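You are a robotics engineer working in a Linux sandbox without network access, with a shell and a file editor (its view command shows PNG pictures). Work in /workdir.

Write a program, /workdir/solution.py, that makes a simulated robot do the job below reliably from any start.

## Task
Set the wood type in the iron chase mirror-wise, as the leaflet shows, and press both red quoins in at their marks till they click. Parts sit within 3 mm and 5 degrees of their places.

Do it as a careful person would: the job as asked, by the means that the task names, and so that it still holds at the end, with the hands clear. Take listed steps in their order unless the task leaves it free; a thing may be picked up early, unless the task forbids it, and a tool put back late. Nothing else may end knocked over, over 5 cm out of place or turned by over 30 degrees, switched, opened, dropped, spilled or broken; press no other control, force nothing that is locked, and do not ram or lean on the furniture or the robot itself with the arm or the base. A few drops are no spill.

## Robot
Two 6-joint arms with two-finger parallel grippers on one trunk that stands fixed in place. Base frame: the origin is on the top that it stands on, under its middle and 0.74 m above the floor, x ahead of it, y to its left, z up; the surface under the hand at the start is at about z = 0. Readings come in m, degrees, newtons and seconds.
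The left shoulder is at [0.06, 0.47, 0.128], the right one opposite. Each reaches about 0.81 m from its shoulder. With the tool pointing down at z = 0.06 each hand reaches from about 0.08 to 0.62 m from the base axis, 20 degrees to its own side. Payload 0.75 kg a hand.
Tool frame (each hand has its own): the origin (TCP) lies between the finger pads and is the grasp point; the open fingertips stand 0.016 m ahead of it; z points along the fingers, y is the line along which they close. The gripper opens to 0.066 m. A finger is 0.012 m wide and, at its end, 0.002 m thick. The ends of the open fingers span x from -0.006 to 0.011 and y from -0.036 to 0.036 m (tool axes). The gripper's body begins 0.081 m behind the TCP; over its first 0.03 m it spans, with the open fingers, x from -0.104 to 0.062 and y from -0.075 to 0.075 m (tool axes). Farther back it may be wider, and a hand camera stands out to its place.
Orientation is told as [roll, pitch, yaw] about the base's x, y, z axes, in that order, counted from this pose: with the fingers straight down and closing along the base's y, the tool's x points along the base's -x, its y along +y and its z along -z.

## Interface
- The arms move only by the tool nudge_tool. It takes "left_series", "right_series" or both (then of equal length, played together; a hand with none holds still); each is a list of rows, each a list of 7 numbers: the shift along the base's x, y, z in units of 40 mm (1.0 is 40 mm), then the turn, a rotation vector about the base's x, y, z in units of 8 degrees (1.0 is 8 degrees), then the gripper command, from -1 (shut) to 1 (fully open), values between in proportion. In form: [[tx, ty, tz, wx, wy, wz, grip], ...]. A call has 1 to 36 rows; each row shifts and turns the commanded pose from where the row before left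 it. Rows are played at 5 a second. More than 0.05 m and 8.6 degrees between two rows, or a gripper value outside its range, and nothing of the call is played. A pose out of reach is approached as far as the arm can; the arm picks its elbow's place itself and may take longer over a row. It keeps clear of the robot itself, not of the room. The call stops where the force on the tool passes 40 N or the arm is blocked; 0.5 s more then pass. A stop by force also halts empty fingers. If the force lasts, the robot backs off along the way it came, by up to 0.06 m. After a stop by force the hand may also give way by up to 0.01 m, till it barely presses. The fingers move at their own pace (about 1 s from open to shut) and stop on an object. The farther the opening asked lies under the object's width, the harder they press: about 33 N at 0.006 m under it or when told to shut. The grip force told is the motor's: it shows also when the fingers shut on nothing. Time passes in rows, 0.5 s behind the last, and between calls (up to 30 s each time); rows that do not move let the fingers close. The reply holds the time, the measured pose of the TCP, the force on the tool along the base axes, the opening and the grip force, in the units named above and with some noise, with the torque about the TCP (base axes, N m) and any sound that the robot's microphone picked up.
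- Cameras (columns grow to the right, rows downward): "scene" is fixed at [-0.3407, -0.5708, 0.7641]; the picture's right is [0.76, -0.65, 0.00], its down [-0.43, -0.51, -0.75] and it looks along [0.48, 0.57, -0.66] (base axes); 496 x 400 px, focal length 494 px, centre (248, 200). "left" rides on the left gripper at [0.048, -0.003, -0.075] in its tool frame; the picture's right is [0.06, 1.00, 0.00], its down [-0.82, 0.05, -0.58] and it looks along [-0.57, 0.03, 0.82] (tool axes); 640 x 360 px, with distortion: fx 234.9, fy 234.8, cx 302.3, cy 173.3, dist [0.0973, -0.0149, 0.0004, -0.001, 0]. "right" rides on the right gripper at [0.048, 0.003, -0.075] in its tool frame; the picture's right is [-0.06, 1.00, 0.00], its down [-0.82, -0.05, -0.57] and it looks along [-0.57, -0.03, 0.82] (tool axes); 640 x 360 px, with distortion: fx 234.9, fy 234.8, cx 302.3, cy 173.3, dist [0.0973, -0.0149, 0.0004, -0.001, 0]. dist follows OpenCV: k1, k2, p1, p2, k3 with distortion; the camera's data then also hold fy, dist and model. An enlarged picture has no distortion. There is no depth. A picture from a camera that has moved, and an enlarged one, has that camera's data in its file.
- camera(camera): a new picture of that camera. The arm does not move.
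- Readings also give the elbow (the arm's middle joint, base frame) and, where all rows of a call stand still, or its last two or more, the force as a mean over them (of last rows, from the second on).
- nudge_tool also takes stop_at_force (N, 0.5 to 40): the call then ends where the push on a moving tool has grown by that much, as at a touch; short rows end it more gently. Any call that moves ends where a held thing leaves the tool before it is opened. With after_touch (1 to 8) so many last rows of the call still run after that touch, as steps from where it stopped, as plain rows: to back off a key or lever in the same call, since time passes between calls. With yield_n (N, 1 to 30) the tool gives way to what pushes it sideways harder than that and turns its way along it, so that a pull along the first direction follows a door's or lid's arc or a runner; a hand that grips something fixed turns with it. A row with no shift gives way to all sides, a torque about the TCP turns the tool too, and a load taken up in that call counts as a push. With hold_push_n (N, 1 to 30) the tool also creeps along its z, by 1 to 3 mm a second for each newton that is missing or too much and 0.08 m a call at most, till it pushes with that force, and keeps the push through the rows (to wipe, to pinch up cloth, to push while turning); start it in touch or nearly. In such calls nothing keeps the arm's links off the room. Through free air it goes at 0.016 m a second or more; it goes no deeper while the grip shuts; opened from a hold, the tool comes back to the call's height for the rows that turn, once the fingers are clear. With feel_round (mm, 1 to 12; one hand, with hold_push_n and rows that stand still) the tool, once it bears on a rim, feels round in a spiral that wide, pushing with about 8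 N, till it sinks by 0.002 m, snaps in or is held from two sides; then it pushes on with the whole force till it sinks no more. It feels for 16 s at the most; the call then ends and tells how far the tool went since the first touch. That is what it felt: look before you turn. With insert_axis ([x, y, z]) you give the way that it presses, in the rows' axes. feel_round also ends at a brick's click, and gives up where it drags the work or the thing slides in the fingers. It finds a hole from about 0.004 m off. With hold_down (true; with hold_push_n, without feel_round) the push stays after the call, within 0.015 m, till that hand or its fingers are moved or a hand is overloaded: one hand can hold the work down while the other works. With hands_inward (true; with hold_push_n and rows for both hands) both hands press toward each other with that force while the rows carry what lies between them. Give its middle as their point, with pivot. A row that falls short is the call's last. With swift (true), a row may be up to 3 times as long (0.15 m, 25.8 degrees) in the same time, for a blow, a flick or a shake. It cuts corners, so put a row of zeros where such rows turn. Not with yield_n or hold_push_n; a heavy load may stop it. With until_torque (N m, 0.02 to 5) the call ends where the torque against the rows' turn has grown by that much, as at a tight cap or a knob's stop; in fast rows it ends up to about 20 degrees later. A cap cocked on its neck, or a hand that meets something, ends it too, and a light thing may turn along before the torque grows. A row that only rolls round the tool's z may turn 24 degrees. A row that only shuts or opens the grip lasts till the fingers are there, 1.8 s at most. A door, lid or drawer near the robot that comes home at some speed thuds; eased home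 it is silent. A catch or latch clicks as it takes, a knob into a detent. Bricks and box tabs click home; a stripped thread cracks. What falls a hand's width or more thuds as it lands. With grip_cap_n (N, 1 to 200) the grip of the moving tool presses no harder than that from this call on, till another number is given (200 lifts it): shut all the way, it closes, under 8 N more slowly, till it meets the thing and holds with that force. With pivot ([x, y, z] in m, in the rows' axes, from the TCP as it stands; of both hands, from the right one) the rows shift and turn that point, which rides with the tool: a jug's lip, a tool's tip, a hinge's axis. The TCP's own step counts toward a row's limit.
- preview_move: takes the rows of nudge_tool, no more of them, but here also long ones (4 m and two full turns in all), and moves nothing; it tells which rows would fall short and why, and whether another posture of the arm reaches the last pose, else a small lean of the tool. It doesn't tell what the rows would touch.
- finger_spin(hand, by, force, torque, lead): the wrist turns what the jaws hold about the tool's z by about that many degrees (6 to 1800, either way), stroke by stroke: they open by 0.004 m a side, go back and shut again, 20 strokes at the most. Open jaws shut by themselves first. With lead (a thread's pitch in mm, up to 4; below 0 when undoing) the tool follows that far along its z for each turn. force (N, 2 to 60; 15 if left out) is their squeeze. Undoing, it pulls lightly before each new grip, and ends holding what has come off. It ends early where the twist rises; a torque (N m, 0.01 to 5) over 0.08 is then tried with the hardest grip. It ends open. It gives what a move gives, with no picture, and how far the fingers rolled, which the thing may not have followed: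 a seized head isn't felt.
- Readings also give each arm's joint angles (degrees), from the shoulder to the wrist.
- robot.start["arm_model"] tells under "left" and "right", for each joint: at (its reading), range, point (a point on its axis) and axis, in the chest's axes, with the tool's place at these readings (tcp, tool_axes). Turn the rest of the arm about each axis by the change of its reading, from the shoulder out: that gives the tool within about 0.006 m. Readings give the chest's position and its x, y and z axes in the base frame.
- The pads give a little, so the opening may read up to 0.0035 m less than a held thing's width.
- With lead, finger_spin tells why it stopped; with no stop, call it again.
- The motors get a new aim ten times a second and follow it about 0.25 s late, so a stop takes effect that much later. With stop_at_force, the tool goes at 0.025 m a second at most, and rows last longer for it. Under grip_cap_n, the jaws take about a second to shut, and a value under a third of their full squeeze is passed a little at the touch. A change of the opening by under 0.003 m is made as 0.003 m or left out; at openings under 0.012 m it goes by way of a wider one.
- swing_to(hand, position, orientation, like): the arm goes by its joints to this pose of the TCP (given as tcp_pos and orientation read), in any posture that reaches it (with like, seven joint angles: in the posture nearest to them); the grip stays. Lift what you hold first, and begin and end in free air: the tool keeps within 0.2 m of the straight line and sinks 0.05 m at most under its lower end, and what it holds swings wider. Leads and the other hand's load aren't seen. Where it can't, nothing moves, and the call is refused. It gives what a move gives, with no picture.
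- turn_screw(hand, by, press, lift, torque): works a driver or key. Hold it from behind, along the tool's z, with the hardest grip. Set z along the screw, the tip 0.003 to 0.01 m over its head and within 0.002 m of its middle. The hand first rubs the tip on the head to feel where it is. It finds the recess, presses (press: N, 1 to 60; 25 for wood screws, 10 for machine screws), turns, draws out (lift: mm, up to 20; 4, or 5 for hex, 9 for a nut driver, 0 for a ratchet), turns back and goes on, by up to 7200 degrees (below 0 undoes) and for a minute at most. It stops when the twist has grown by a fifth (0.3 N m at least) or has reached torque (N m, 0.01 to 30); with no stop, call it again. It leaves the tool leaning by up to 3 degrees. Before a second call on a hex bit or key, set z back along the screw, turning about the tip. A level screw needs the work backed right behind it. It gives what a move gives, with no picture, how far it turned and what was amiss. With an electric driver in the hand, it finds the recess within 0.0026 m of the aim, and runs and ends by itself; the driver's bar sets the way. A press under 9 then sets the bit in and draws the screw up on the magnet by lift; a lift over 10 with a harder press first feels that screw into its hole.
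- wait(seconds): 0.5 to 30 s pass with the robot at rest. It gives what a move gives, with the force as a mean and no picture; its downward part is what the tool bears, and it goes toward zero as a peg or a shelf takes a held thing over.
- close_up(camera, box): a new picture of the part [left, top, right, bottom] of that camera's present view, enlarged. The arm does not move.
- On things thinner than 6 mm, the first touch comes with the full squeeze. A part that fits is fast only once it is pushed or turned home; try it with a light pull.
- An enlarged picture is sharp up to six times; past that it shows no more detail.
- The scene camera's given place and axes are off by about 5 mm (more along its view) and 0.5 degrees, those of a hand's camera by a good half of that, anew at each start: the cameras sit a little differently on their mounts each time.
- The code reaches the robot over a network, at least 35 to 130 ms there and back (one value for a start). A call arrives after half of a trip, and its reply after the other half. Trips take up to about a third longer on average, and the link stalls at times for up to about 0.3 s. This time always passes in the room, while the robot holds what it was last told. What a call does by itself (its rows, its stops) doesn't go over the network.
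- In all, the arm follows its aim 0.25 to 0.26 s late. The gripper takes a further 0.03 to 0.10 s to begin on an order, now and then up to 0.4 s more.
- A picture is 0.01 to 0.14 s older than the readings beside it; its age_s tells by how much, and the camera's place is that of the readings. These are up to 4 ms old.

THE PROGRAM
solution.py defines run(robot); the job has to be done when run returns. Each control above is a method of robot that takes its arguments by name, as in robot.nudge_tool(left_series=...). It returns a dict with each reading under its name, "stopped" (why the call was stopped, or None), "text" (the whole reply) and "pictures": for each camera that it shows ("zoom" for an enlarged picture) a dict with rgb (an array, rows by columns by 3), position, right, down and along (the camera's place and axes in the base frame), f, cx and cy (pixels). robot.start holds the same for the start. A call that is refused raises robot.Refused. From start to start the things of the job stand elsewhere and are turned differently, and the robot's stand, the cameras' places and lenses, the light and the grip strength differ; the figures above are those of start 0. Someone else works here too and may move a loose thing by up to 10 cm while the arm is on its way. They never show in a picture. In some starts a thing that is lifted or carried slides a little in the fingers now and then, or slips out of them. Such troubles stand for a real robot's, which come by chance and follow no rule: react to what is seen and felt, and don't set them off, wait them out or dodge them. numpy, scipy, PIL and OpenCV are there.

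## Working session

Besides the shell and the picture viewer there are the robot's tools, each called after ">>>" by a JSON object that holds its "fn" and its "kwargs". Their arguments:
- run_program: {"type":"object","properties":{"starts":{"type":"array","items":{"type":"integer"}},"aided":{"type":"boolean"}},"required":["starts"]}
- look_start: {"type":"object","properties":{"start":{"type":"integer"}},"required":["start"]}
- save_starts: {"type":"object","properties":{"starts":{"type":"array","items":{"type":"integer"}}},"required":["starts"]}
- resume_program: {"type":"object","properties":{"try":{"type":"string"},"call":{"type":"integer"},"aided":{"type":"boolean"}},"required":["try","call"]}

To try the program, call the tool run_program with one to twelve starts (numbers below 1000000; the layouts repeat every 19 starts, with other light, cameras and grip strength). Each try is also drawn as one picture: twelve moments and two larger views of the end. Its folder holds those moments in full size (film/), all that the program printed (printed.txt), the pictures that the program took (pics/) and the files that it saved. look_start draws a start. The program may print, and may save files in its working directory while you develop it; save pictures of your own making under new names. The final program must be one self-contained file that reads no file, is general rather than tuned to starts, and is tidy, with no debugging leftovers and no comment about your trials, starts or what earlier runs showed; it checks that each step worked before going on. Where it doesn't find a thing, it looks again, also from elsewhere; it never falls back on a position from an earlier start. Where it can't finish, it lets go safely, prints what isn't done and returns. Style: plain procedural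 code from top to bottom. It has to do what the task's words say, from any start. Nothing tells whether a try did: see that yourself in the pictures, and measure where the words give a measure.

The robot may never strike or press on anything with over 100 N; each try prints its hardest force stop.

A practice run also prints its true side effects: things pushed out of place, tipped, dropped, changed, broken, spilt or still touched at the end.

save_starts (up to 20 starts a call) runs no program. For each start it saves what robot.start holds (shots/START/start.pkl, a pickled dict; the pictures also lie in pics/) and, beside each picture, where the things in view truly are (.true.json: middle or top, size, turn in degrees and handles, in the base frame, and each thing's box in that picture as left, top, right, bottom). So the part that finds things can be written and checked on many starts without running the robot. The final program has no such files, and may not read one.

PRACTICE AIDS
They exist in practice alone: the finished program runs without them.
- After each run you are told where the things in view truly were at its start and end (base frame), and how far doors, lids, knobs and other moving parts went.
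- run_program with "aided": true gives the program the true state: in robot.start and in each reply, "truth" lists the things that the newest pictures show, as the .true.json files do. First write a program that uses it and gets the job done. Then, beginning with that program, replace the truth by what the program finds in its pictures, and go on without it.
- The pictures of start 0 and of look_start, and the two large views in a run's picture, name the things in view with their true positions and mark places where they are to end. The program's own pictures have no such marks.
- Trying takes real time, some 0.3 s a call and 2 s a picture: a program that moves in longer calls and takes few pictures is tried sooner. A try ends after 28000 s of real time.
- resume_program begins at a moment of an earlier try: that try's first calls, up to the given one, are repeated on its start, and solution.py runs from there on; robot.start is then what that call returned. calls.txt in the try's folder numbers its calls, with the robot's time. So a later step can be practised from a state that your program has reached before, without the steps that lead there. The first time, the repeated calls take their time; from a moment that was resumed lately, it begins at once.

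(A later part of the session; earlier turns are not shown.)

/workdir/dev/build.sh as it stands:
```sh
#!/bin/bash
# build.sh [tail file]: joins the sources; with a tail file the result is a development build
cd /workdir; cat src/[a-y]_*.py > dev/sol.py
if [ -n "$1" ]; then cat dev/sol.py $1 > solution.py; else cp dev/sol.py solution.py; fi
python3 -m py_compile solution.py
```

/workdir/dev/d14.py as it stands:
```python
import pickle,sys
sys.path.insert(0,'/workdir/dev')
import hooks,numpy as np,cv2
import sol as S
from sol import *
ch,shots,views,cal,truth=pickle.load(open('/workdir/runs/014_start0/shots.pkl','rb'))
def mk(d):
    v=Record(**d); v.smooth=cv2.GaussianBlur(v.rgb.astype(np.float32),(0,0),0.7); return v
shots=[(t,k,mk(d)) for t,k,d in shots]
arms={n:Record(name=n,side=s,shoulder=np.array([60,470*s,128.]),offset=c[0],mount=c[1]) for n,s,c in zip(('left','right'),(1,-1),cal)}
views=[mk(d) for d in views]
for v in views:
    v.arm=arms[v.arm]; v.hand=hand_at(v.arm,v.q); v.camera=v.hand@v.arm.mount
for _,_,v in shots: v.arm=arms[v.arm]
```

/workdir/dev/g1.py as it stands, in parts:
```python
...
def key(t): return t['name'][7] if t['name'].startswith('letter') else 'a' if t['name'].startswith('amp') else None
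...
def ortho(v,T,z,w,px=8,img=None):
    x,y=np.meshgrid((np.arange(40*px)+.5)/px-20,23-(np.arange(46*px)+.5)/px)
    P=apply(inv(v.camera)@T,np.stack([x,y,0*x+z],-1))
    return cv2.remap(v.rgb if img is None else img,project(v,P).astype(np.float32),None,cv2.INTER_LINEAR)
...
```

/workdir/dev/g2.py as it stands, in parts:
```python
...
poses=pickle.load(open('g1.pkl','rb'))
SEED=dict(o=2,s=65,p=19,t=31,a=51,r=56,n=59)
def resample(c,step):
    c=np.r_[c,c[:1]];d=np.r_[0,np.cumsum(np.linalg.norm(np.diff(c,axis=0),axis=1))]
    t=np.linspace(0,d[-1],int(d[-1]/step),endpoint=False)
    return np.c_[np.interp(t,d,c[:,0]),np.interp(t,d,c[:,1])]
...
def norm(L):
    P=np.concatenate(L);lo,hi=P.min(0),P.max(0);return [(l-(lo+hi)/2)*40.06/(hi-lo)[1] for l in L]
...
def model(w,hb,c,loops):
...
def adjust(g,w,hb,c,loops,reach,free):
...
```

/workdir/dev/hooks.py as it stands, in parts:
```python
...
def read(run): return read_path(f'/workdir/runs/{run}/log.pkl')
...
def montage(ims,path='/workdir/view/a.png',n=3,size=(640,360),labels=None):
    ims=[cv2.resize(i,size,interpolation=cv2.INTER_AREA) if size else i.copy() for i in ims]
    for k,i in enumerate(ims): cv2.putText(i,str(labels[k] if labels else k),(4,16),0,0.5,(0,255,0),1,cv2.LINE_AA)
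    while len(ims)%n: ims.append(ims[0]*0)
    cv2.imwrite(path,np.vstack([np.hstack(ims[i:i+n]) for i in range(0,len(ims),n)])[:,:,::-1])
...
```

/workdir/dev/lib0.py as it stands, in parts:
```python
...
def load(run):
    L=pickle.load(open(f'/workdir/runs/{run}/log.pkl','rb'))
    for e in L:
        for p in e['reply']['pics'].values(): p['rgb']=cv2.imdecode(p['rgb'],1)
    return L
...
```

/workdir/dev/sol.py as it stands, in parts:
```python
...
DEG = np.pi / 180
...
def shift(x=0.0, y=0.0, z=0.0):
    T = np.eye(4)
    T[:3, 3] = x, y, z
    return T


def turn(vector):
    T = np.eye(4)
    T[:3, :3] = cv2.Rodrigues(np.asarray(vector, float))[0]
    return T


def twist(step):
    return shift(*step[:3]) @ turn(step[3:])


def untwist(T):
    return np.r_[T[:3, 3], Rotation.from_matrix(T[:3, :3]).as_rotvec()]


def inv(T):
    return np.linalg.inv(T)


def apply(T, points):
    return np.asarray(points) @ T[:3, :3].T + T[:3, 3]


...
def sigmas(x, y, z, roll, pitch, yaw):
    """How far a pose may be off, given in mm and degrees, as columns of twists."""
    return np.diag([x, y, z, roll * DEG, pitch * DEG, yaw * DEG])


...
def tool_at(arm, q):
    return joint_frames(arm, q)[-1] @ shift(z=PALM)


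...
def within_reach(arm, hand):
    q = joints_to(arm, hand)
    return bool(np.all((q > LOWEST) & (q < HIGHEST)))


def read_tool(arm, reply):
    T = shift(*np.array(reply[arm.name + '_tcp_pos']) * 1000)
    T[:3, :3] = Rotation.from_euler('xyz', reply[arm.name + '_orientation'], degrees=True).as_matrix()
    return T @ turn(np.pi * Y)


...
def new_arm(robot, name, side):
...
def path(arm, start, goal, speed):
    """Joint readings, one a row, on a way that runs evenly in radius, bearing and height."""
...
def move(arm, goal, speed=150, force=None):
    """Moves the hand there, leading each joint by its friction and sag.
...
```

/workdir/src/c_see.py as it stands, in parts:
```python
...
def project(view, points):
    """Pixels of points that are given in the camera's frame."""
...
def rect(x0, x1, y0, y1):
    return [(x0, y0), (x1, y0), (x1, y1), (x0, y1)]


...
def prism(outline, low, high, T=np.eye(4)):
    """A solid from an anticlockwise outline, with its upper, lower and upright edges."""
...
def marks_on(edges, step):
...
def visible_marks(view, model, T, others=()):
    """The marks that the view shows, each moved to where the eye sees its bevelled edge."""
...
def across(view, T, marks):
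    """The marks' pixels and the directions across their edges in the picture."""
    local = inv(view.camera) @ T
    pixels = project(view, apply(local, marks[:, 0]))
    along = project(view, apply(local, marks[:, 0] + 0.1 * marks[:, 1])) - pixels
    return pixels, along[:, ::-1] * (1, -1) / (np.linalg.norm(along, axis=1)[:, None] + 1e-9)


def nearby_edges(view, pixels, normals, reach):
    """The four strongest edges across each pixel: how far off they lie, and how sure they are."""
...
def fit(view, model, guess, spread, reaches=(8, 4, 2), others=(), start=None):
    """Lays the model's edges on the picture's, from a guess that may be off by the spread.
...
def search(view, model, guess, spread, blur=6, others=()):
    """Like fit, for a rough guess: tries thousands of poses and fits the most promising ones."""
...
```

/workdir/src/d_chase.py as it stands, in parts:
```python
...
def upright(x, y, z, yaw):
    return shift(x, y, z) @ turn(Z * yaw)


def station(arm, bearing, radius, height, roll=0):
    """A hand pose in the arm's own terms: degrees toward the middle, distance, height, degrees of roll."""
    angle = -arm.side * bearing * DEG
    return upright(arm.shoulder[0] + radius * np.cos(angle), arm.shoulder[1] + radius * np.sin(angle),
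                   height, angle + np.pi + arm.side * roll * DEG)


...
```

View /workdir/view/a.png

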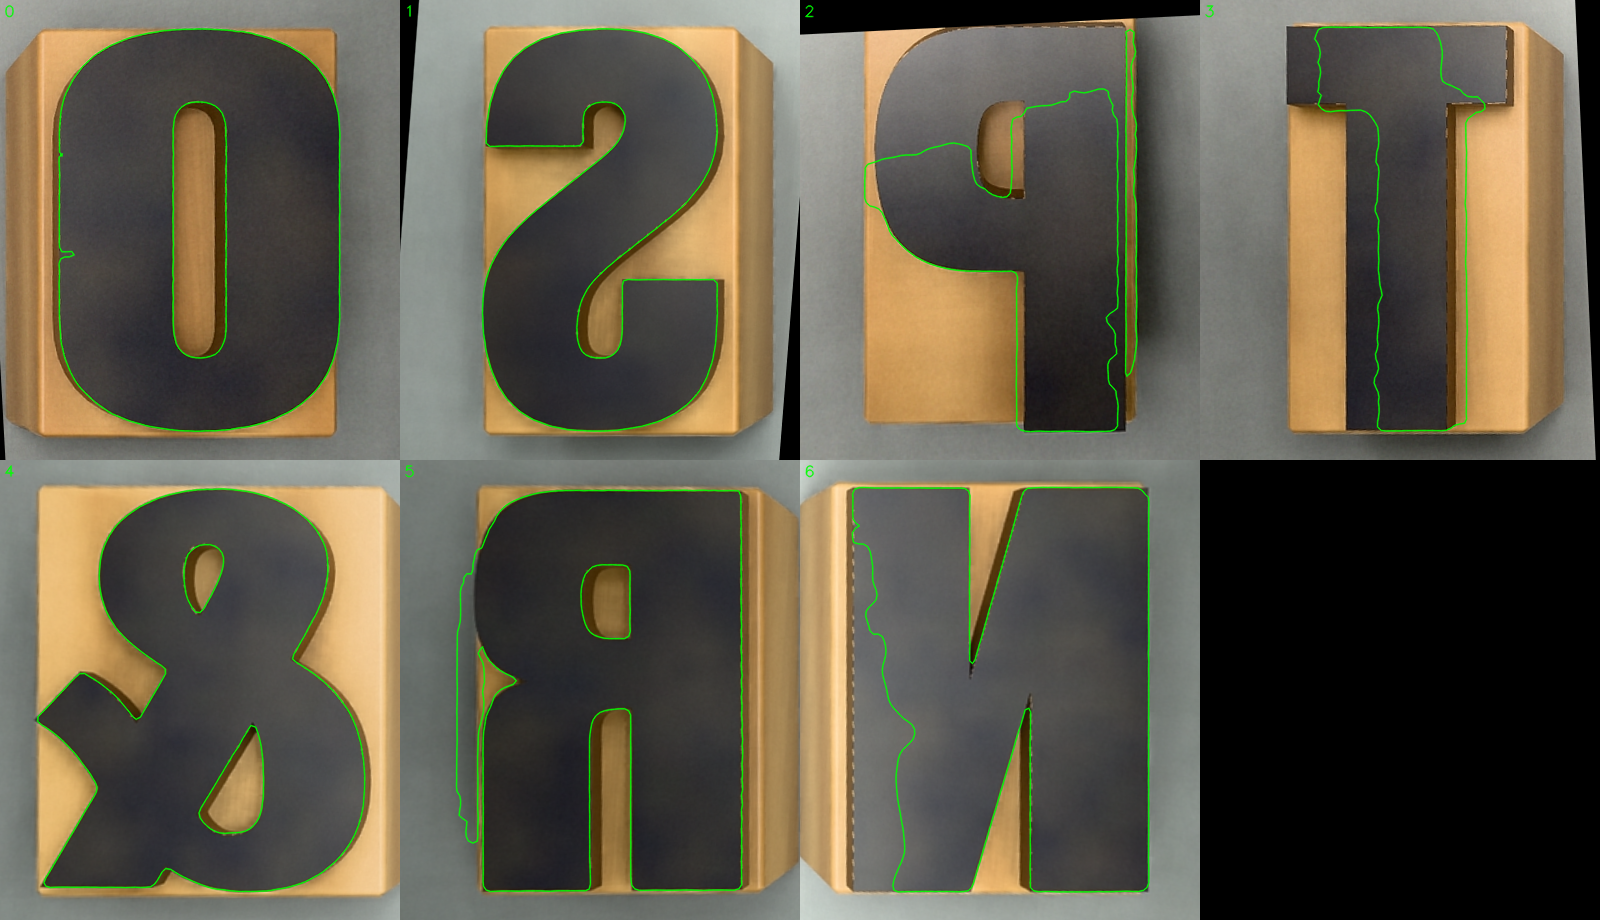

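```bash
cd /workdir/dev; cat > g3.py <<'E'
from g2 import *
import g2
G,P2=pickle.load(open('g2.pkl','rb'))
H=dict(t=[[(-11,20),(11,20),(11,12.4),(5.05,12.4),(5.05,-20),(-5.05,-20),(-5.05,12.4),(-11,12.4)]],
 n=[[(-14.8,20),(-3,20),(-3,1),(2.3,20),(14.8,20),(14.8,-20),(3,-20),(3,-.3),(-2.8,-20),(-14.8,-20)]],
 p=[[(12.5,20),(12.5,-20),(2.4,-20),(2.4,-4.1),(-2,-4.1),(-5.5,-3.6),(-9,-1.7),(-11.2,1.2),(-12.3,5),(-12.5,8),(-12.2,12),(-10.8,16),(-8,18.7),(-4.5,19.8),(-1,20)],
    [(2.4,12.8),(2.4,3.1),(0,3.2),(-1.5,4.2),(-2.2,6.5),(-2.2,9.5),(-1.5,11.8),(0,12.7)]],
 r=[[(13.3,20),(13.3,-20),(2.3,-20),(2.3,-2),(0,-2),(-1.3,-2.8),(-1.9,-4.8),(-1.9,-20),(-12.7,-20),(-12.7,-5),(-12.2,-2),(-11,-.2),(-9,.9),(-11.3,2.4),(-12.8,5.2),(-13.3,9),(-13,13),(-11.8,16.5),(-9.5,18.8),(-6.5,19.8),(-3,20)],
    [(2.2,12.5),(2.2,5.1),(-.5,5.2),(-2,6),(-2.7,8.8),(-2,11.7),(-.5,12.5)]],
 o=[[(x,y) for x,y in G['o'][3][k] if not(-13.9<x<-12 and abs(y)<9)] for k in range(2)])
poses.update(P2)
for i in list(poses):
    if key(shots[i][0]) in 'ptrn' and shots[i][1]=='table': poses[i]=pickle.load(open('g1.pkl','rb'))[i]
for g in G:
    w,hb,c,loops=G[g]
    if g in H: loops=[resample(np.array(l,float)*1.005,.5) for l in H[g]]
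    for i in poses:
        if key(shots[i][0])==g: poses[i]=fit(shots[i][2],model(w,hb,c,loops),poses[i],sigmas(2,2,3,1,1,1),(12,8,4)).pose
    for it,reach in enumerate((3,3,2,2,2)):
        w,hb,c,loops,s=adjust(g,w,hb,c,loops,reach,[1,0,0])
    P=np.concatenate(loops)
    print(g,np.round([w,s],2),P.min(0),P.max(0),np.array([poses[i][2,3] for i in poses if key(shots[i][0])==g]),adjust(g,w,hb,c,loops,2,[1,1,1])[:3])
    G[g]=(w,hb,c,loops)
pickle.dump((G,poses),open('g3.pkl','wb'))
ims=[]
for g in G:
    im=ortho(shots[SEED[g]][2],poses[SEED[g]],23,0,10)
    L=H[g] if g in 'tn' else [cv2.approxPolyDP(l.astype(np.float32),0.13,True)[:,0] for l in G[g][3]]
    print(g,[' '.join('%d %d'%tuple(np.round(np.array(p)*10)) for p in l) for l in L])
    for l in L:
        l=np.array(l,float)
        cv2.polylines(im,[np.round((np.c_[(l[:,0]+20)*10,(23-l[:,1])*10]-.5)*8).astype(np.int32)],True,(0,255,0),1,cv2.LINE_AA,3)
    ims.append(im)
hooks.montage(ims,n=4,size=None)
E
python3 g3.py
```

```text
o [30.85  0.69] [-14.07 -20.15] [14.05 20.11] [-2.15 -2.53 -2.19 -2.22 21.94] (np.float64(30.851645209002434), np.float64(19.998349825733037), np.float64(0.6200690594031121))
s [26.3   0.79] [-11.76 -20.11] [11.74 20.12] [-2.49 -2.38 -2.97 -2.7  -0.74 -0.62 -0.98 -0.82 21.88 24.11] (np.float64(26.342122463412643), np.float64(19.861895413849588), np.float64(0.7338959222042779))
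p [27.78  0.79] [-12.58 -20.2 ] [12.52 20.14] [-1.07 -1.34 -1.36 25.16] (np.float64(27.824348272788033), np.float64(19.9981421851748), np.float64(0.814235828030186))
t [24.68  0.67] [-11.04 -20.13] [11.03 20.2 ] [-1.03 -1.02 -0.88 -1.08 -1.2  -0.9  -0.7  -0.78 23.07 24.  ] (np.float64(24.70569204156637), np.float64(19.97149486697812), np.float64(0.6889546564041644))
a [35.8   0.74] [-16.33 -20.16] [16.48 20.12] [-1.29 -1.16 -1.45 -1.28 23.48] (np.float64(35.83401838326678), np.float64(19.82310997767236), np.float64(0.7080780663848465))
r [29.14  0.72] [-13.16 -20.23] [13.31 20.1 ] [ 0.76  0.31  0.46  0.56 25.04] (np.float64(29.140339367559317), np.float64(20.04227263182295), np.float64(0.6639033279967396))
n [32.65  0.77] [-14.77 -20.24] [14.88 20.38] [-2.86 -2.89 -2.28 22.19] (np.float64(32.591224125774254), np.float64(20.262507404487252), np.float64(0.5049267251600071))
o ['-4 128 11 126 22 117 26 108 26 -107 23 -117 16 -124 2 -128 -13 -125 -20 -119 -24 -110 -26 -95 -26 100 -24 115 -14 126', '-52 197 -86 186 -107 173 -118 162 -127 150 -138 122 -140 87 -141 -88 -139 -108 -135 -128 -125 -150 -112 -166 -88 -184 -69 -191 -30 -200 -5 -202 30 -200 69 -192 96 -178 115 -162 129 -141 138 -113 140 -83 141 98 139 118 135 132 127 150 114 166 99 178 71 191 42 199 7 201 -18 201']
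s ['20 201 -15 200 -40 197 -59 191 -76 181 -88 171 -101 150 -110 126 -113 107 -114 87 -110 84 -20 84 -17 88 -17 113 -15 118 -8 125 1 128 11 127 20 123 25 114 23 99 13 83 -68 16 -93 -9 -109 -34 -116 -58 -118 -83 -114 -118 -109 -137 -102 -156 -93 -168 -75 -185 -52 -195 -33 -200 17 -200 52 -194 75 -184 87 -175 100 -160 112 -133 116 -113 117 -53 113 -50 28 -50 23 -51 22 -106 18 -120 10 -126 -5 -128 -14 -125 -20 -117 -23 -108 -22 -88 -19 -73 -13 -59 8 -37 85 26 101 45 108 58 116 87 116 117 112 137 104 155 95 167 77 184 64 191 45 197']
p ['125 201 124 -199 120 -202 25 -201 23 -196 23 -46 20 -42 -35 -42 -60 -37 -83 -28 -102 -12 -110 1 -116 14 -124 48 -126 83 -121 123 -113 147 -101 169 -82 185 -59 195 -45 199 -20 200', '22 126 23 116 24 36 22 31 17 30 -3 33 -16 40 -20 49 -23 74 -21 104 -15 118 -8 124 7 127']
t ['-110 200 110 200 110 124 50 124 50 -200 -50 -200 -50 124 -110 124']
a ['51 -35 55 -37 62 -61 64 -96 61 -121 55 -134 47 -140 38 -143 23 -144 13 -140 5 -134 0 -126 -1 -121', '10 145 19 141 22 137 23 127 16 103 1 77 -4 78 -12 91 -16 106 -16 121 -12 136 0 145', '94 181 72 192 48 199 18 201 -12 199 -42 192 -60 184 -80 169 -89 157 -98 139 -101 119 -100 99 -94 80 -84 62 -78 55 -34 21 -35 16 -60 -28 -64 -30 -87 -4 -115 17 -120 17 -162 -27 -163 -31 -143 -46 -125 -63 -103 -97 -106 -106 -157 -192 -155 -197 -50 -198 -46 -196 -35 -179 -30 -179 -13 -189 15 -199 40 -202 70 -201 99 -194 118 -185 134 -173 147 -158 158 -136 163 -117 165 -87 162 -57 150 -24 136 -3 117 14 92 31 122 89 128 118 126 138 121 152 110 169']
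r ['133 200 133 -195 131 -200 26 -200 23 -196 23 -20 18 -18 -1 -20 -11 -23 -17 -37 -18 -197 -21 -201 -121 -202 -124 -198 -124 -38 -121 -23 -114 -10 -107 -3 -94 5 -91 9 -93 13 -109 24 -119 35 -127 53 -130 68 -132 93 -129 123 -124 148 -116 166 -107 178 -91 190 -63 199 -38 201', '21 125 23 115 23 64 21 54 16 53 -9 54 -17 59 -24 73 -25 98 -21 118 -14 125 -9 126 11 126']
n ['-148 200 -30 200 -30 10 23 200 148 200 148 -200 30 -200 30 -3 -28 -200 -148 -200']
```

View /workdir/view/a.png

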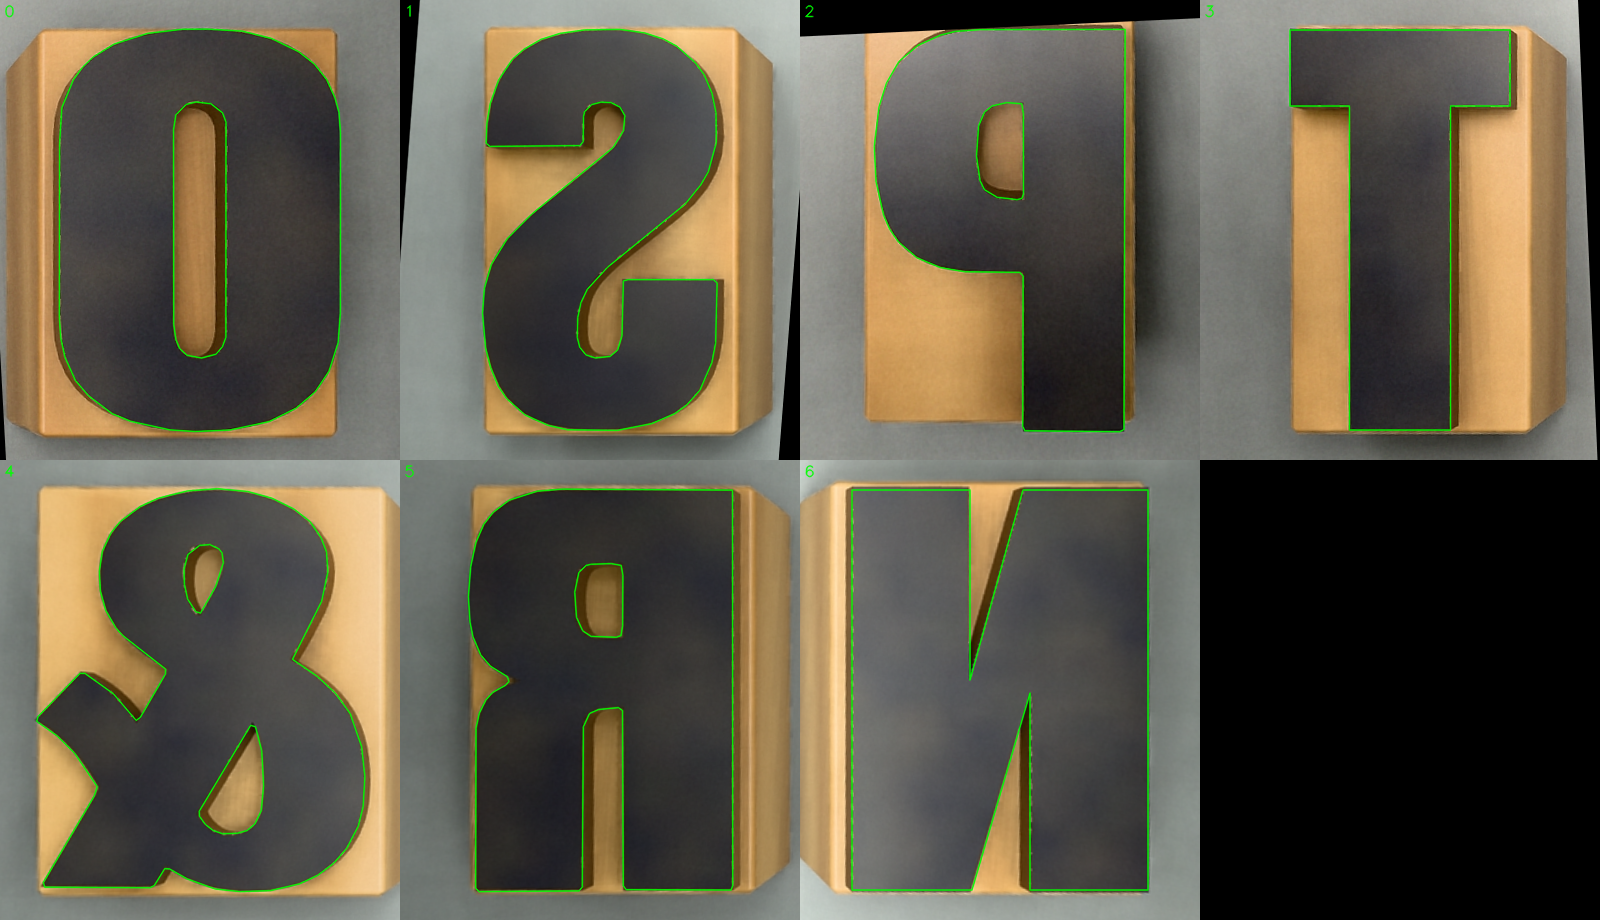

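```bash
cd /workdir/dev; python3 -c "
from d14 import *
a=[cv2.resize(((shots[i][2].rgb[y:y+180,x:x+240]/255.)**.6*255).astype(np.uint8),None,fx=3,fy=3,interpolation=cv2.INTER_CUBIC) for i,x,y in ((38,180,40),(39,240,170),(40,100,60),(41,400,110),(42,120,70),(74,120,70))]
hooks.montage(a,n=2,size=None)
"
```

```text
(no output)
```

View /workdir/view/a.png

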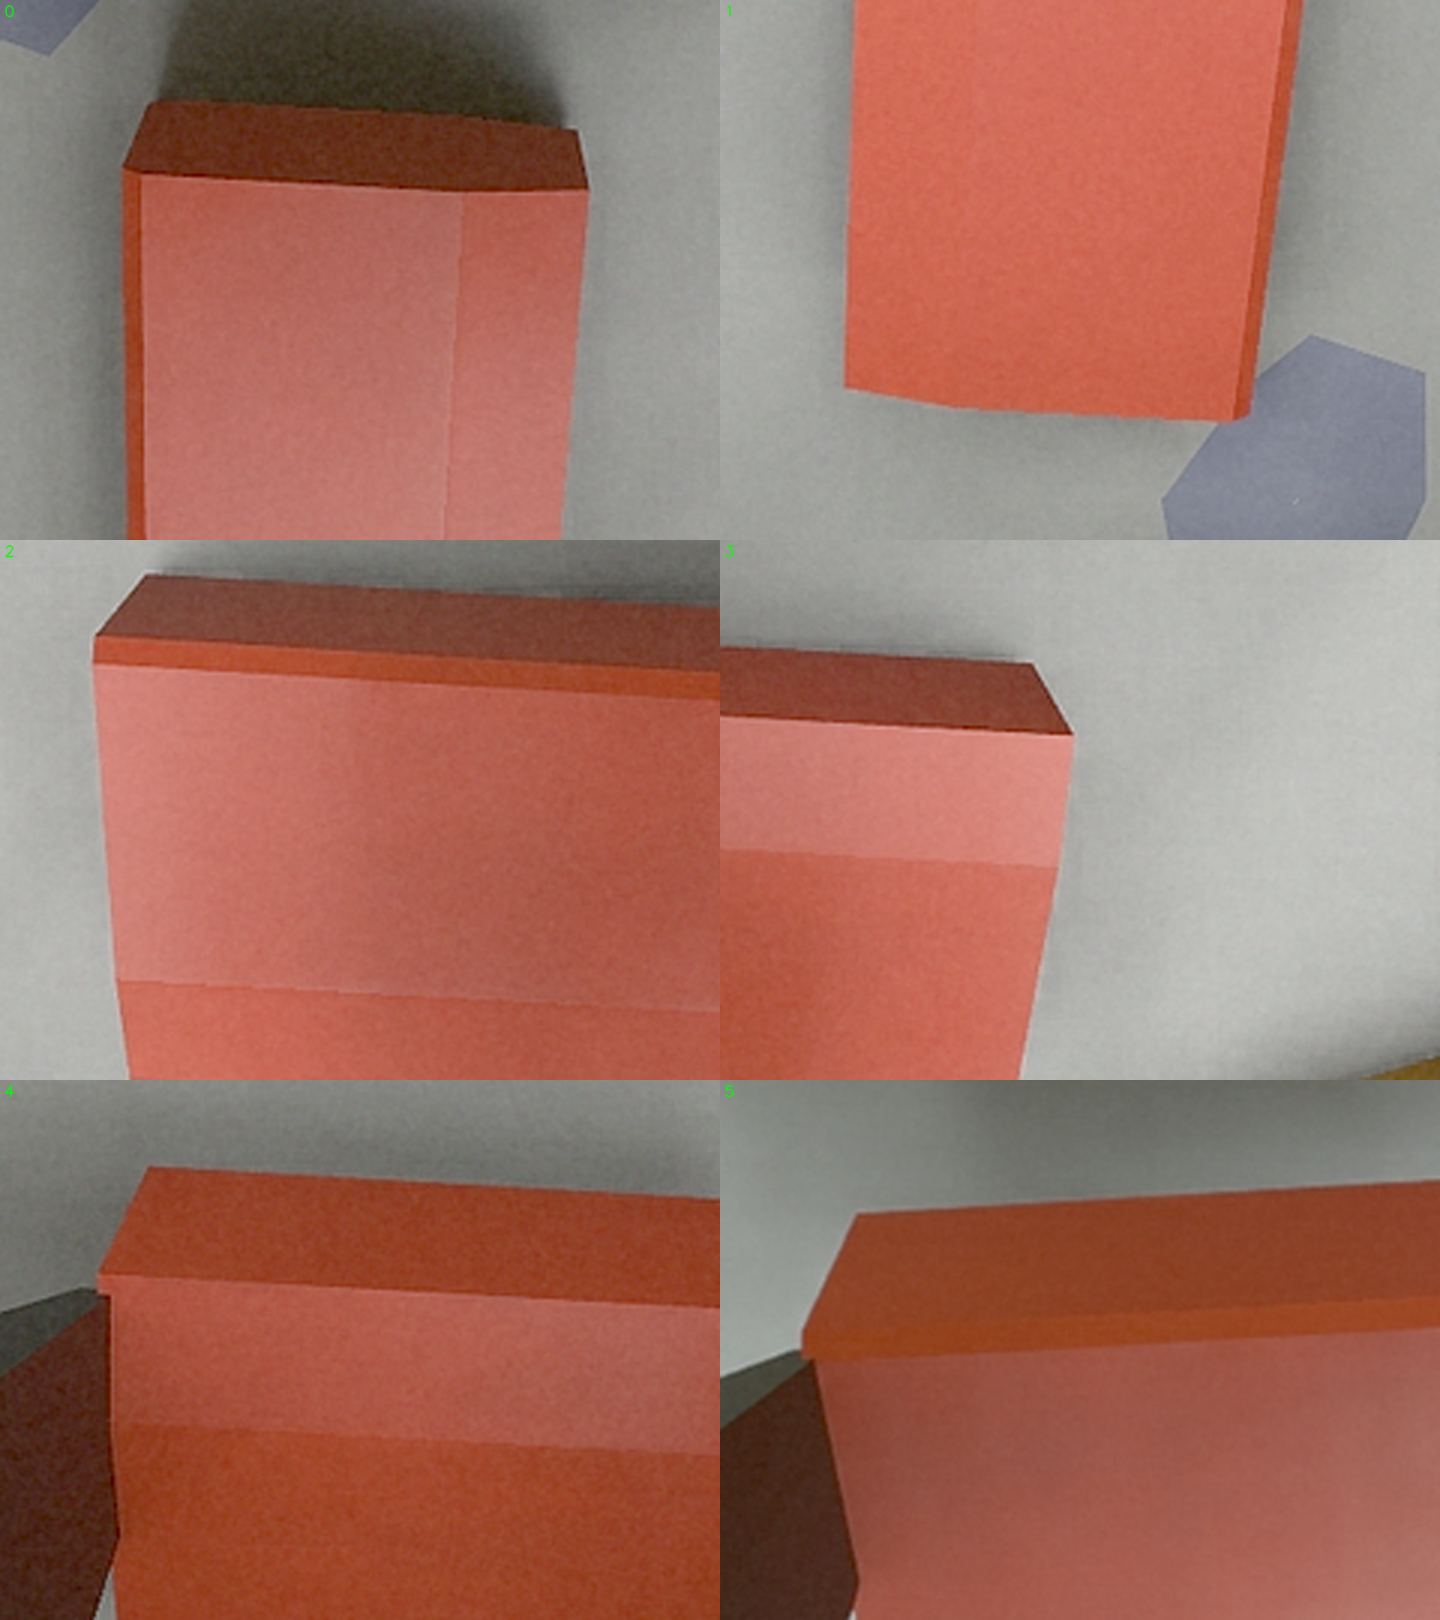

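```bash
cd /workdir/dev; cat > g4.py <<'E'
from g1 import *
STAND=turn(X*np.pi/2)
def quoin(p):
    L,t,h,tl,td1,td2,c=p;t/=2
    out=[(-t+td1,0),(t-td2,0),(t,tl),(t,h-c),(t-c,h),(-t+c,h),(-t,h-c),(-t,tl)]
    s,e=prism(out,-L/2,L/2,STAND)
    return Record(bevel=0,solids=[s],marks=np.concatenate([marks_on([x],np.linalg.norm(x[1]-x[0])/n) for x,n in zip(np.concatenate(e),[20,20,8,20,1,20,1,20]*0+[20,8,20,1,20,1,20,8]*2+[60]*8)]))
def box(p):
    w,l,h,c=p;s,e=prism(rect(-w/2,w/2,-l/2,l/2),0,h)
    return Record(bevel=c,solids=[s],marks=np.concatenate([marks_on([x],np.linalg.norm(x[1]-x[0])/n) for x,n in zip(np.concatenate(e),[int(w*1.01)//3*3+8,int(l*1.01)//9*9+8]*4+[10]*4)]))
def ids(v,m,T):
    mm=Record(**vars(m));mm.marks=m.marks.copy();mm.marks[:,1]*=(1+np.arange(len(m.marks)))[:,None]
    k=visible_marks(v,mm,T);n=np.linalg.norm(k[:,1],axis=1);k[:,1]/=n[:,None]
    return k,np.round(n).astype(int)-1
def small(v,f=.4):
    s=Record(**vars(v));s.rgb=cv2.resize(v.rgb,None,fx=f,fy=f,interpolation=cv2.INTER_AREA);s.smooth=cv2.GaussianBlur(s.rgb.astype(np.float32),(0,0),.7)
    s.focal=v.focal*f;s.centre=(v.centre+.5)*f-.5;s.covered=cv2.resize(v.covered.astype(np.uint8),s.rgb.shape[1::-1])>0;return s
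def adjust(make,p,free,V,poses,reach):
    n=len(p);N=n+6*len(V);H=np.zeros((N,N));b=np.zeros(N);sh=[];m=make(p);alt=[make(p+.001*e) for e in np.eye(n)]
    for j,(v,T) in enumerate(zip(V,poses)):
        k,ix=ids(v,m,T);pix,nor=across(v,T,k);pl,pw=nearby_edges(v,pix,nor,reach);sg=max(.6,reach*.35)
        lk=pw*np.exp(-.5*(pl/sg)**2);wt=lk/(lk.sum(1,keepdims=True)+.2);r=(wt*pl).sum(1)/(wt.sum(1)+1e-9);wt=wt.sum(1)/4;sh.append(lk.max(1).mean())
        d=lambda P,T=T:((project(v,apply(inv(v.camera)@T,P))-pix)*nor).sum(1)*1000
        J=np.zeros((len(k),N))
        for a in range(6): J[:,n+6*j+a]=d(k[:,0],T@twist(.001*sigmas(1,1,1,1,1,1)[a]))
        for a in range(n):
            if len(alt[a].marks)==len(m.marks): J[:,a]=d(k[:,0]+alt[a].marks[ix,0]-m.marks[ix,0])
        H+=J.T@(J*wt[:,None]);b+=J.T@(wt*r)
    x=np.linalg.solve(H+np.diag(np.r_[np.where(free,1,1e8),np.full(6*len(V),.3)]),b)
    for j in range(len(V)): poses[j]=poses[j]@twist(sigmas(1,1,1,1,1,1)@x[n+6*j:n+6*j+6])
    return p+x[:n],np.array(sh)
if __name__=='__main__':
    I=[38,39,40,41,72,73];V=[shots[i][2] for i in I];p=np.array([44,16,22,6,1.5,1.5,.8]);poses=[]
    for i in I:
        t,_,v=shots[i];c=np.array(t['centre'])*1000
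        R=[fit(v,quoin(p),search(small(v),quoin(p),upright(c[0],c[1],8,t['yaw']*DEG+np.pi/2+k*np.pi)@turn(Y*np.pi/2)@shift(z=-11),sigmas(2,4,4,1,.5,.5)).pose,sigmas(1,1,1,1,1,1)) for k in (0,1)]
        print(i,[round(r.share,2) for r in R]);poses.append(max(R,key=lambda r:r.share).pose)
    for reach in (6,4,3,3,2,2,2): p,sh=adjust(quoin,p,[0,1,1,1,1,1,1],V,poses,reach)
    print(p,sh,np.array([apply(T,[0,0,11])[2] for T in poses]))
    for name,I,p,free in (('wide',[10,11,12,13],[26.4,42,16,.6],[1,0,1,0]),('narrow',[33,34,35,36],[16.2,42,16,.6],[1,0,1,0]),('thin',[15,16,17],[8,171.9,16,.6],[1,0,1,0]),('thick',[67,68,69,70],[13,171.9,16,.6],[1,0,1,0])):
        p=np.array(p);V=[shots[i][2] for i in I];poses=[]
        for i in I:
            t,_,v=shots[i];c=np.array(t['centre'])*1000
            T=upright(c[0],c[1],0,t['yaw']*DEG+(np.pi/2 if p[1]>50 else 0))
            poses.append(fit(v,box(p),search(small(v) if p[1]<50 else v,box(p),T,sigmas(4,4,2,.5,.5,1)).pose,sigmas(1,1,2,1,1,1)).pose)
        for reach in (4,3,3,2,2,2): p,sh=adjust(box,p,free,V,poses,reach)
        print(name,p,sh,np.array([T[2,3] for T in poses]))
E
python3 g4.py
```

```text
38 [np.float64(0.55), np.float64(0.66)]
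39 [np.float64(0.5), np.float64(0.56)]
40 [np.float64(0.58), np.float64(0.54)]
41 [np.float64(0.52), np.float64(0.71)]
72 [np.float64(0.49), np.float64(0.45)]
73 [np.float64(0.33), np.float64(0.51)]
[44.   15.96 22.05  6.03  1.87  1.52  1.  ] [0.86 0.78 0.54 0.84 0.41 0.9 ] [5.03 5.39 5.51 5.11 7.53 7.12]
wide [25.83 42.   14.59  0.6 ] [0.89 0.78 0.93 0.78] [-4.96 -4.73 -3.11 -3.09]
narrow [16.2  42.   16.28  0.6 ] [0.85 0.89 0.89 0.86] [-2.53 -2.64 -3.91 -3.42]
thin [  8.26 171.9   15.92   0.6 ] [0.96 0.91 0.91] [-2.73 -2.6  -5.79]
thick [ 12.7  171.9   16.38   0.6 ] [0.86 0.98 0.9  0.89] [-4.28 -3.77 -5.7   1.76]
```

```bash
cd /workdir/dev; python3 -c "
import hooks,re,collections
L=hooks.read('014_start15')
c=collections.Counter()
for n,k,r in L:
    t=r.get('text','')
    for line in t.split('\n'):
        if re.match(r'^(left_|right_|time_s|chest|truth)',line): continue
        c[n+': '+re.sub(r'[-\d.]+','#',line)[:420]]+=1
for k,v in c.most_common(14): print(v,k)
print([k for k in L[5][2]])
"; grep -l preview_move ../runs/*/calls.txt | head; python3 -c "
import cv2,hooks
hooks.montage([cv2.imread(f'/workdir/shots/{k}/pics/000_scene.png')[:,:,::-1] for k in range(19)],n=5,size=(372,300))"
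```

```text
105 nudge_tool: left joints allow a turn about the tool's z of: [#, #]
84 nudge_tool: right joints allow a turn about the tool's z of: [#, #]
48 close_up: # times; it has an f, cx and cy of its own
46 camera: taken
5 nudge_tool: right hand out of reach, approached as far as the arm can: row # (row #: the arm would meet the robot's body; short by # m and # degrees)
2 nudge_tool: right hand out of reach, approached as far as the arm can: row # (row #: joint # at its end (# is at the shoulder); short by # m and # degrees)
1 nudge_tool: stops so far: #, the hardest at # N
1 nudge_tool: stopped in row # (right hand): the force on the tool passed its limit at # N (the readings are from after the stop); the commanded pose is now the measured one
['stopped', 'text', 'time_s', 'left_tcp_pos', 'left_orientation', 'left_wrist_force', 'left_wrist_torque', 'left_width', 'left_grip_force', 'left_joint angles', 'left_elbow', 'right_tcp_pos', 'right_orientation', 'right_wrist_force', 'right_wrist_torque', 'right_width', 'right_grip_force', 'right_joint angles', 'right_elbow', "left joints allow a turn about the tool's z of", 'chest position', 'chest axes', 'truth', 'pictures']
../runs/010_start0/calls.txt
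../runs/010_start20/calls.txt
```

View /workdir/view/a.png

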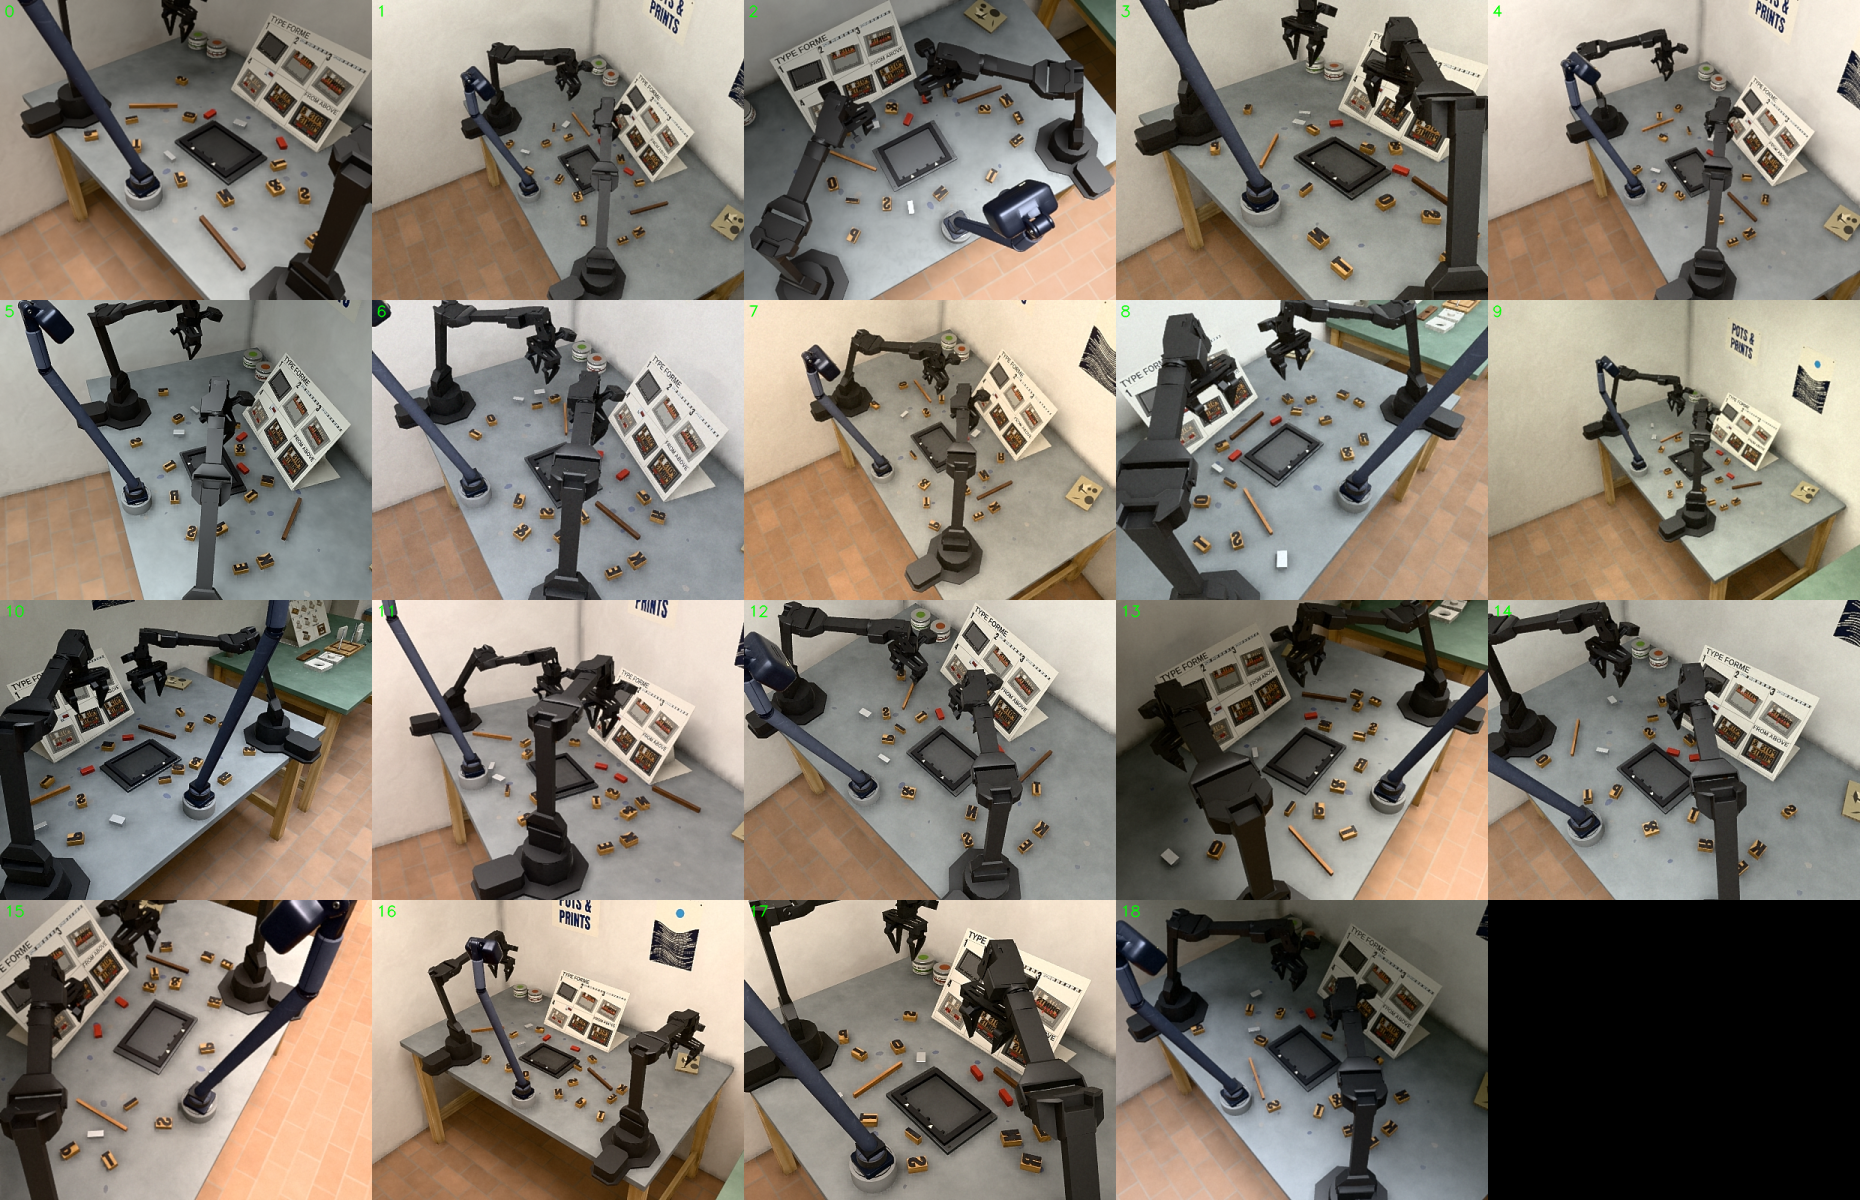

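```bash
cd /workdir; cat > dev/t3.py <<'E'


import sys,pickle,time,os
def run(robot):
    seed=int(abs(robot.start['left_tcp_pos'][0])*1e4)
    rng=np.random.default_rng(seed)
    arms=[new_arm(robot,'left',1), new_arm(robot,'right',-1)]
    for arm in arms: move(arm,station(arm,5,280,150))
    out=[];t0=time.time()
    while len(out)<500:
        arm=arms[len(out)%2];near=len(out)%4<2
        if near:
            r,b=rng.uniform(90,230),rng.uniform(-30,115);x,y=station(arm,b,r,0)[:2,3]
        else:
            r,b=rng.uniform(45,150),rng.uniform(-100,100)*DEG;x,y=r*np.cos(b),r*np.sin(b)
        goal=upright(x,y,rng.uniform(5,70),rng.uniform(-np.pi,np.pi))@turn(Y*rng.uniform(-35,48)*DEG*(rng.random()<.7))
        if not within_reach(arm,goal): continue
        d=goal[:3,3]-(arm.shoulder if near else (0,-150*arm.side,0));d[2]=0;d/=np.linalg.norm(d)
        via=shift(*(d*110+Z*20))@goal
        qs=path(arm,arm.hand,via,900)+path(arm,via,goal,900)
        cur=read_tool(arm,robot.start)*0+arm.aim;rows=[]
        for q in qs:
            T=tool_at(arm,q);rows.append([float(v) for v in np.r_[(T[:3,3]-cur[:3,3])/40,untwist(T@inv(cur))[3:]/(8*DEG),1]]);cur=T
        try: r=robot.preview_move(**{arm.name+'_series':rows});t=r['text']
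        except robot.Refused as e: t='refused %s'%e
        out.append((arm.side,goal,qs[-1],len(rows),t))
        if len(out)<7: print(len(rows),t[:400])
    print(time.time()-t0)
    pickle.dump(out,open('prev.pkl','wb'))
E
dev/build.sh dev/t3.py
```

```text
(no output)
```

>>> {"fn": "run_program", "kwargs": {"starts": [0,1]}}

```text
start 0: the program ran to its end; ended at 29 s after 502 calls; force stops 0; side effects: none; picture: runs/015_start0/film.png
truly, at the start (base frame, m): letter p block middle [0.109, -0.023, 0.012], turned 157.0 degrees; letter o block middle [0.318, 0.181, 0.012], turned 28.0 degrees; letter t block middle [0.366, -0.162, 0.012], turned 69.0 degrees; letter s block middle [0.446, 0.377, 0.012], turned -167.0 degrees; wide spacer middle [0.424, 0.047, 0.008], turned -162.0 degrees; ampersand block middle [0.289, -0.214, 0.012], turned 163.0 degrees; thin reglet middle [0.266, 0.317, 0.008], turned 141.0 degrees; letter p block middle [0.014, 0.31, 0.012], turned 65.0 degrees; letter r block middle [0.504, -0.312, 0.012], turned 177.0 degrees; letter i block middle [0.159, 0.295, 0.012], turned -111.0 degrees; letter n block middle [0.158, -0.152, 0.012], turned -13.0 degrees; letter t block middle [0.097, 0.174, 0.012], turned 144.0 degrees; letter s block middle [0.326, -0.283, 0.012], turned 133.0 degrees; narrow spacer middle [0.147, 0.074, 0.008], turned 179.0 degrees; thick reglet middle [0.056, -0.241, 0.008], turned -98.0 degrees; wedge quoin middle [0.386, 0.152, 0.008], turned -175.0 degrees
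truly, at the end (base frame, m): letter p block middle [0.109, -0.023, 0.012], turned 157.0 degrees; letter o block middle [0.318, 0.181, 0.012], turned 28.0 degrees; letter t block middle [0.366, -0.162, 0.012], turned 69.0 degrees; letter s block middle [0.446, 0.377, 0.012], turned -167.0 degrees; wide spacer middle [0.424, 0.047, 0.008], turned -162.0 degrees; ampersand block middle [0.289, -0.214, 0.012], turned 163.0 degrees; thin reglet middle [0.266, 0.317, 0.008], turned 141.0 degrees; letter p block middle [0.014, 0.31, 0.012], turned 65.0 degrees; letter r block middle [0.504, -0.312, 0.012], turned 177.0 degrees; letter i block middle [0.159, 0.295, 0.012], turned -111.0 degrees; letter n block middle [0.158, -0.152, 0.012], turned -13.0 degrees; letter t block middle [0.097, 0.174, 0.012], turned 144.0 degrees; letter s block middle [0.326, -0.283, 0.012], turned 133.0 degrees; narrow spacer middle [0.147, 0.074, 0.008], turned 179.0 degrees; thick reglet middle [0.056, -0.241, 0.008], turned -98.0 degrees; wedge quoin middle [0.386, 0.152, 0.008], turned -175.0 degrees
5 every row is in reach
4 every row is in reach
4 left hand would fall short: row 4 (row 4: the arm would meet the robot's body; short by 0.059 m and 0.0 degrees; no clear posture reaches the last pose from here; it does with the tool turned by [-1.0, 15.0, 0.0] degrees about the base axes)
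4 every row is in reach
5 left hand would fall short: row 5 (row 5: the arm would meet the robot's body; short by 0.019 m and 0.0 degrees; no clear posture reaches the last pose from here)
4 every row is in reach
63.625611305236816

start 1: the program ran to its end; ended at 36 s after 502 calls; force stops 0; side effects: none; picture: runs/015_start1/film.png
truly, at the start (base frame, m): letter p block middle [0.139, -0.233, 0.012], turned -25.0 degrees; letter o block middle [0.191, 0.216, 0.012], turned 89.0 degrees; letter t block middle [0.452, -0.183, 0.012], turned 75.0 degrees; letter s block middle [0.035, 0.294, 0.012], turned -61.0 degrees; wide spacer middle [0.335, 0.281, 0.008], turned 119.0 degrees; ampersand block middle [0.174, -0.119, 0.012], turned 169.0 degrees; thin reglet middle [0.402, 0.249, 0.008], turned 90.0 degrees; letter p block middle [0.305, 0.2, 0.012], turned -90.0 degrees; letter r block middle [0.148, 0.0, 0.012], turned 123.0 degrees; letter i block middle [0.273, 0.293, 0.012], turned -33.0 degrees; letter n block middle [0.454, -0.032, 0.012], turned 158.0 degrees; letter t block middle [0.048, 0.107, 0.012], turned 30.0 degrees; narrow spacer middle [0.082, 0.216, 0.008], turned -137.0 degrees; thick reglet middle [0.416, -0.308, 0.008], turned 169.0 degrees; wedge quoin middle [0.43, 0.099, 0.008], turned -100.0 degrees; wedge quoin middle [0.448, -0.107, 0.008], turned 113.0 degrees
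truly, at the end (base frame, m): letter o block middle [0.191, 0.216, 0.012], turned 89.0 degrees; letter t block middle [0.452, -0.183, 0.012], turned 75.0 degrees; letter s block middle [0.035, 0.294, 0.012], turned -61.0 degrees; wide spacer middle [0.335, 0.281, 0.008], turned 119.0 degrees; ampersand block middle [0.174, -0.119, 0.012], turned 169.0 degrees; thin reglet middle [0.402, 0.249, 0.008], turned 90.0 degrees; letter p block middle [0.305, 0.2, 0.012], turned -90.0 degrees; letter r block middle [0.148, 0.0, 0.012], turned 123.0 degrees; letter i block middle [0.273, 0.293, 0.012], turned -33.0 degrees; letter n block middle [0.454, -0.032, 0.012], turned 158.0 degrees; letter t block middle [0.048, 0.107, 0.012], turned 30.0 degrees; narrow spacer middle [0.082, 0.216, 0.008], turned -137.0 degrees; thick reglet middle [0.416, -0.308, 0.008], turned 169.0 degrees; wedge quoin middle [0.43, 0.099, 0.008], turned -100.0 degrees; wedge quoin middle [0.448, -0.107, 0.008], turned 113.0 degrees; letter k block middle [0.308, -0.384, 0.012], turned -87.0 degrees
5 left hand would fall short: row 5 (row 5: the arm would meet the robot's body; short by 0.018 m and 0.0 degrees; no clear posture reaches the last pose from here; it does with the tool turned by [25.0, 16.0, -3.0] degrees about the base axes)
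2 right hand would fall short: row 2 (row 2: the arm would meet the robot's body; short by 0.04 m and 0.0 degrees; no clear posture reaches the last pose from here)
5 left hand would fall short: row 5 (row 5: the arm would meet the robot's body; short by 0.053 m and 0.0 degrees; another posture of the arm reaches the last pose)
5 every row is in reach
5 left hand would fall short: row 5 (row 5: the arm would meet the robot's body; short by 0.005 m and 0.0 degrees; no clear posture reaches the last pose from here; it does with the tool turned by [13.0, -3.0, 7.0] degrees about the base axes)
5 right hand would fall short: row 5 (row 5: the arm would meet the robot's body; short by 0.09 m and 0.0 degrees; no clear posture reaches the last pose from here)
64.30881476402283
```

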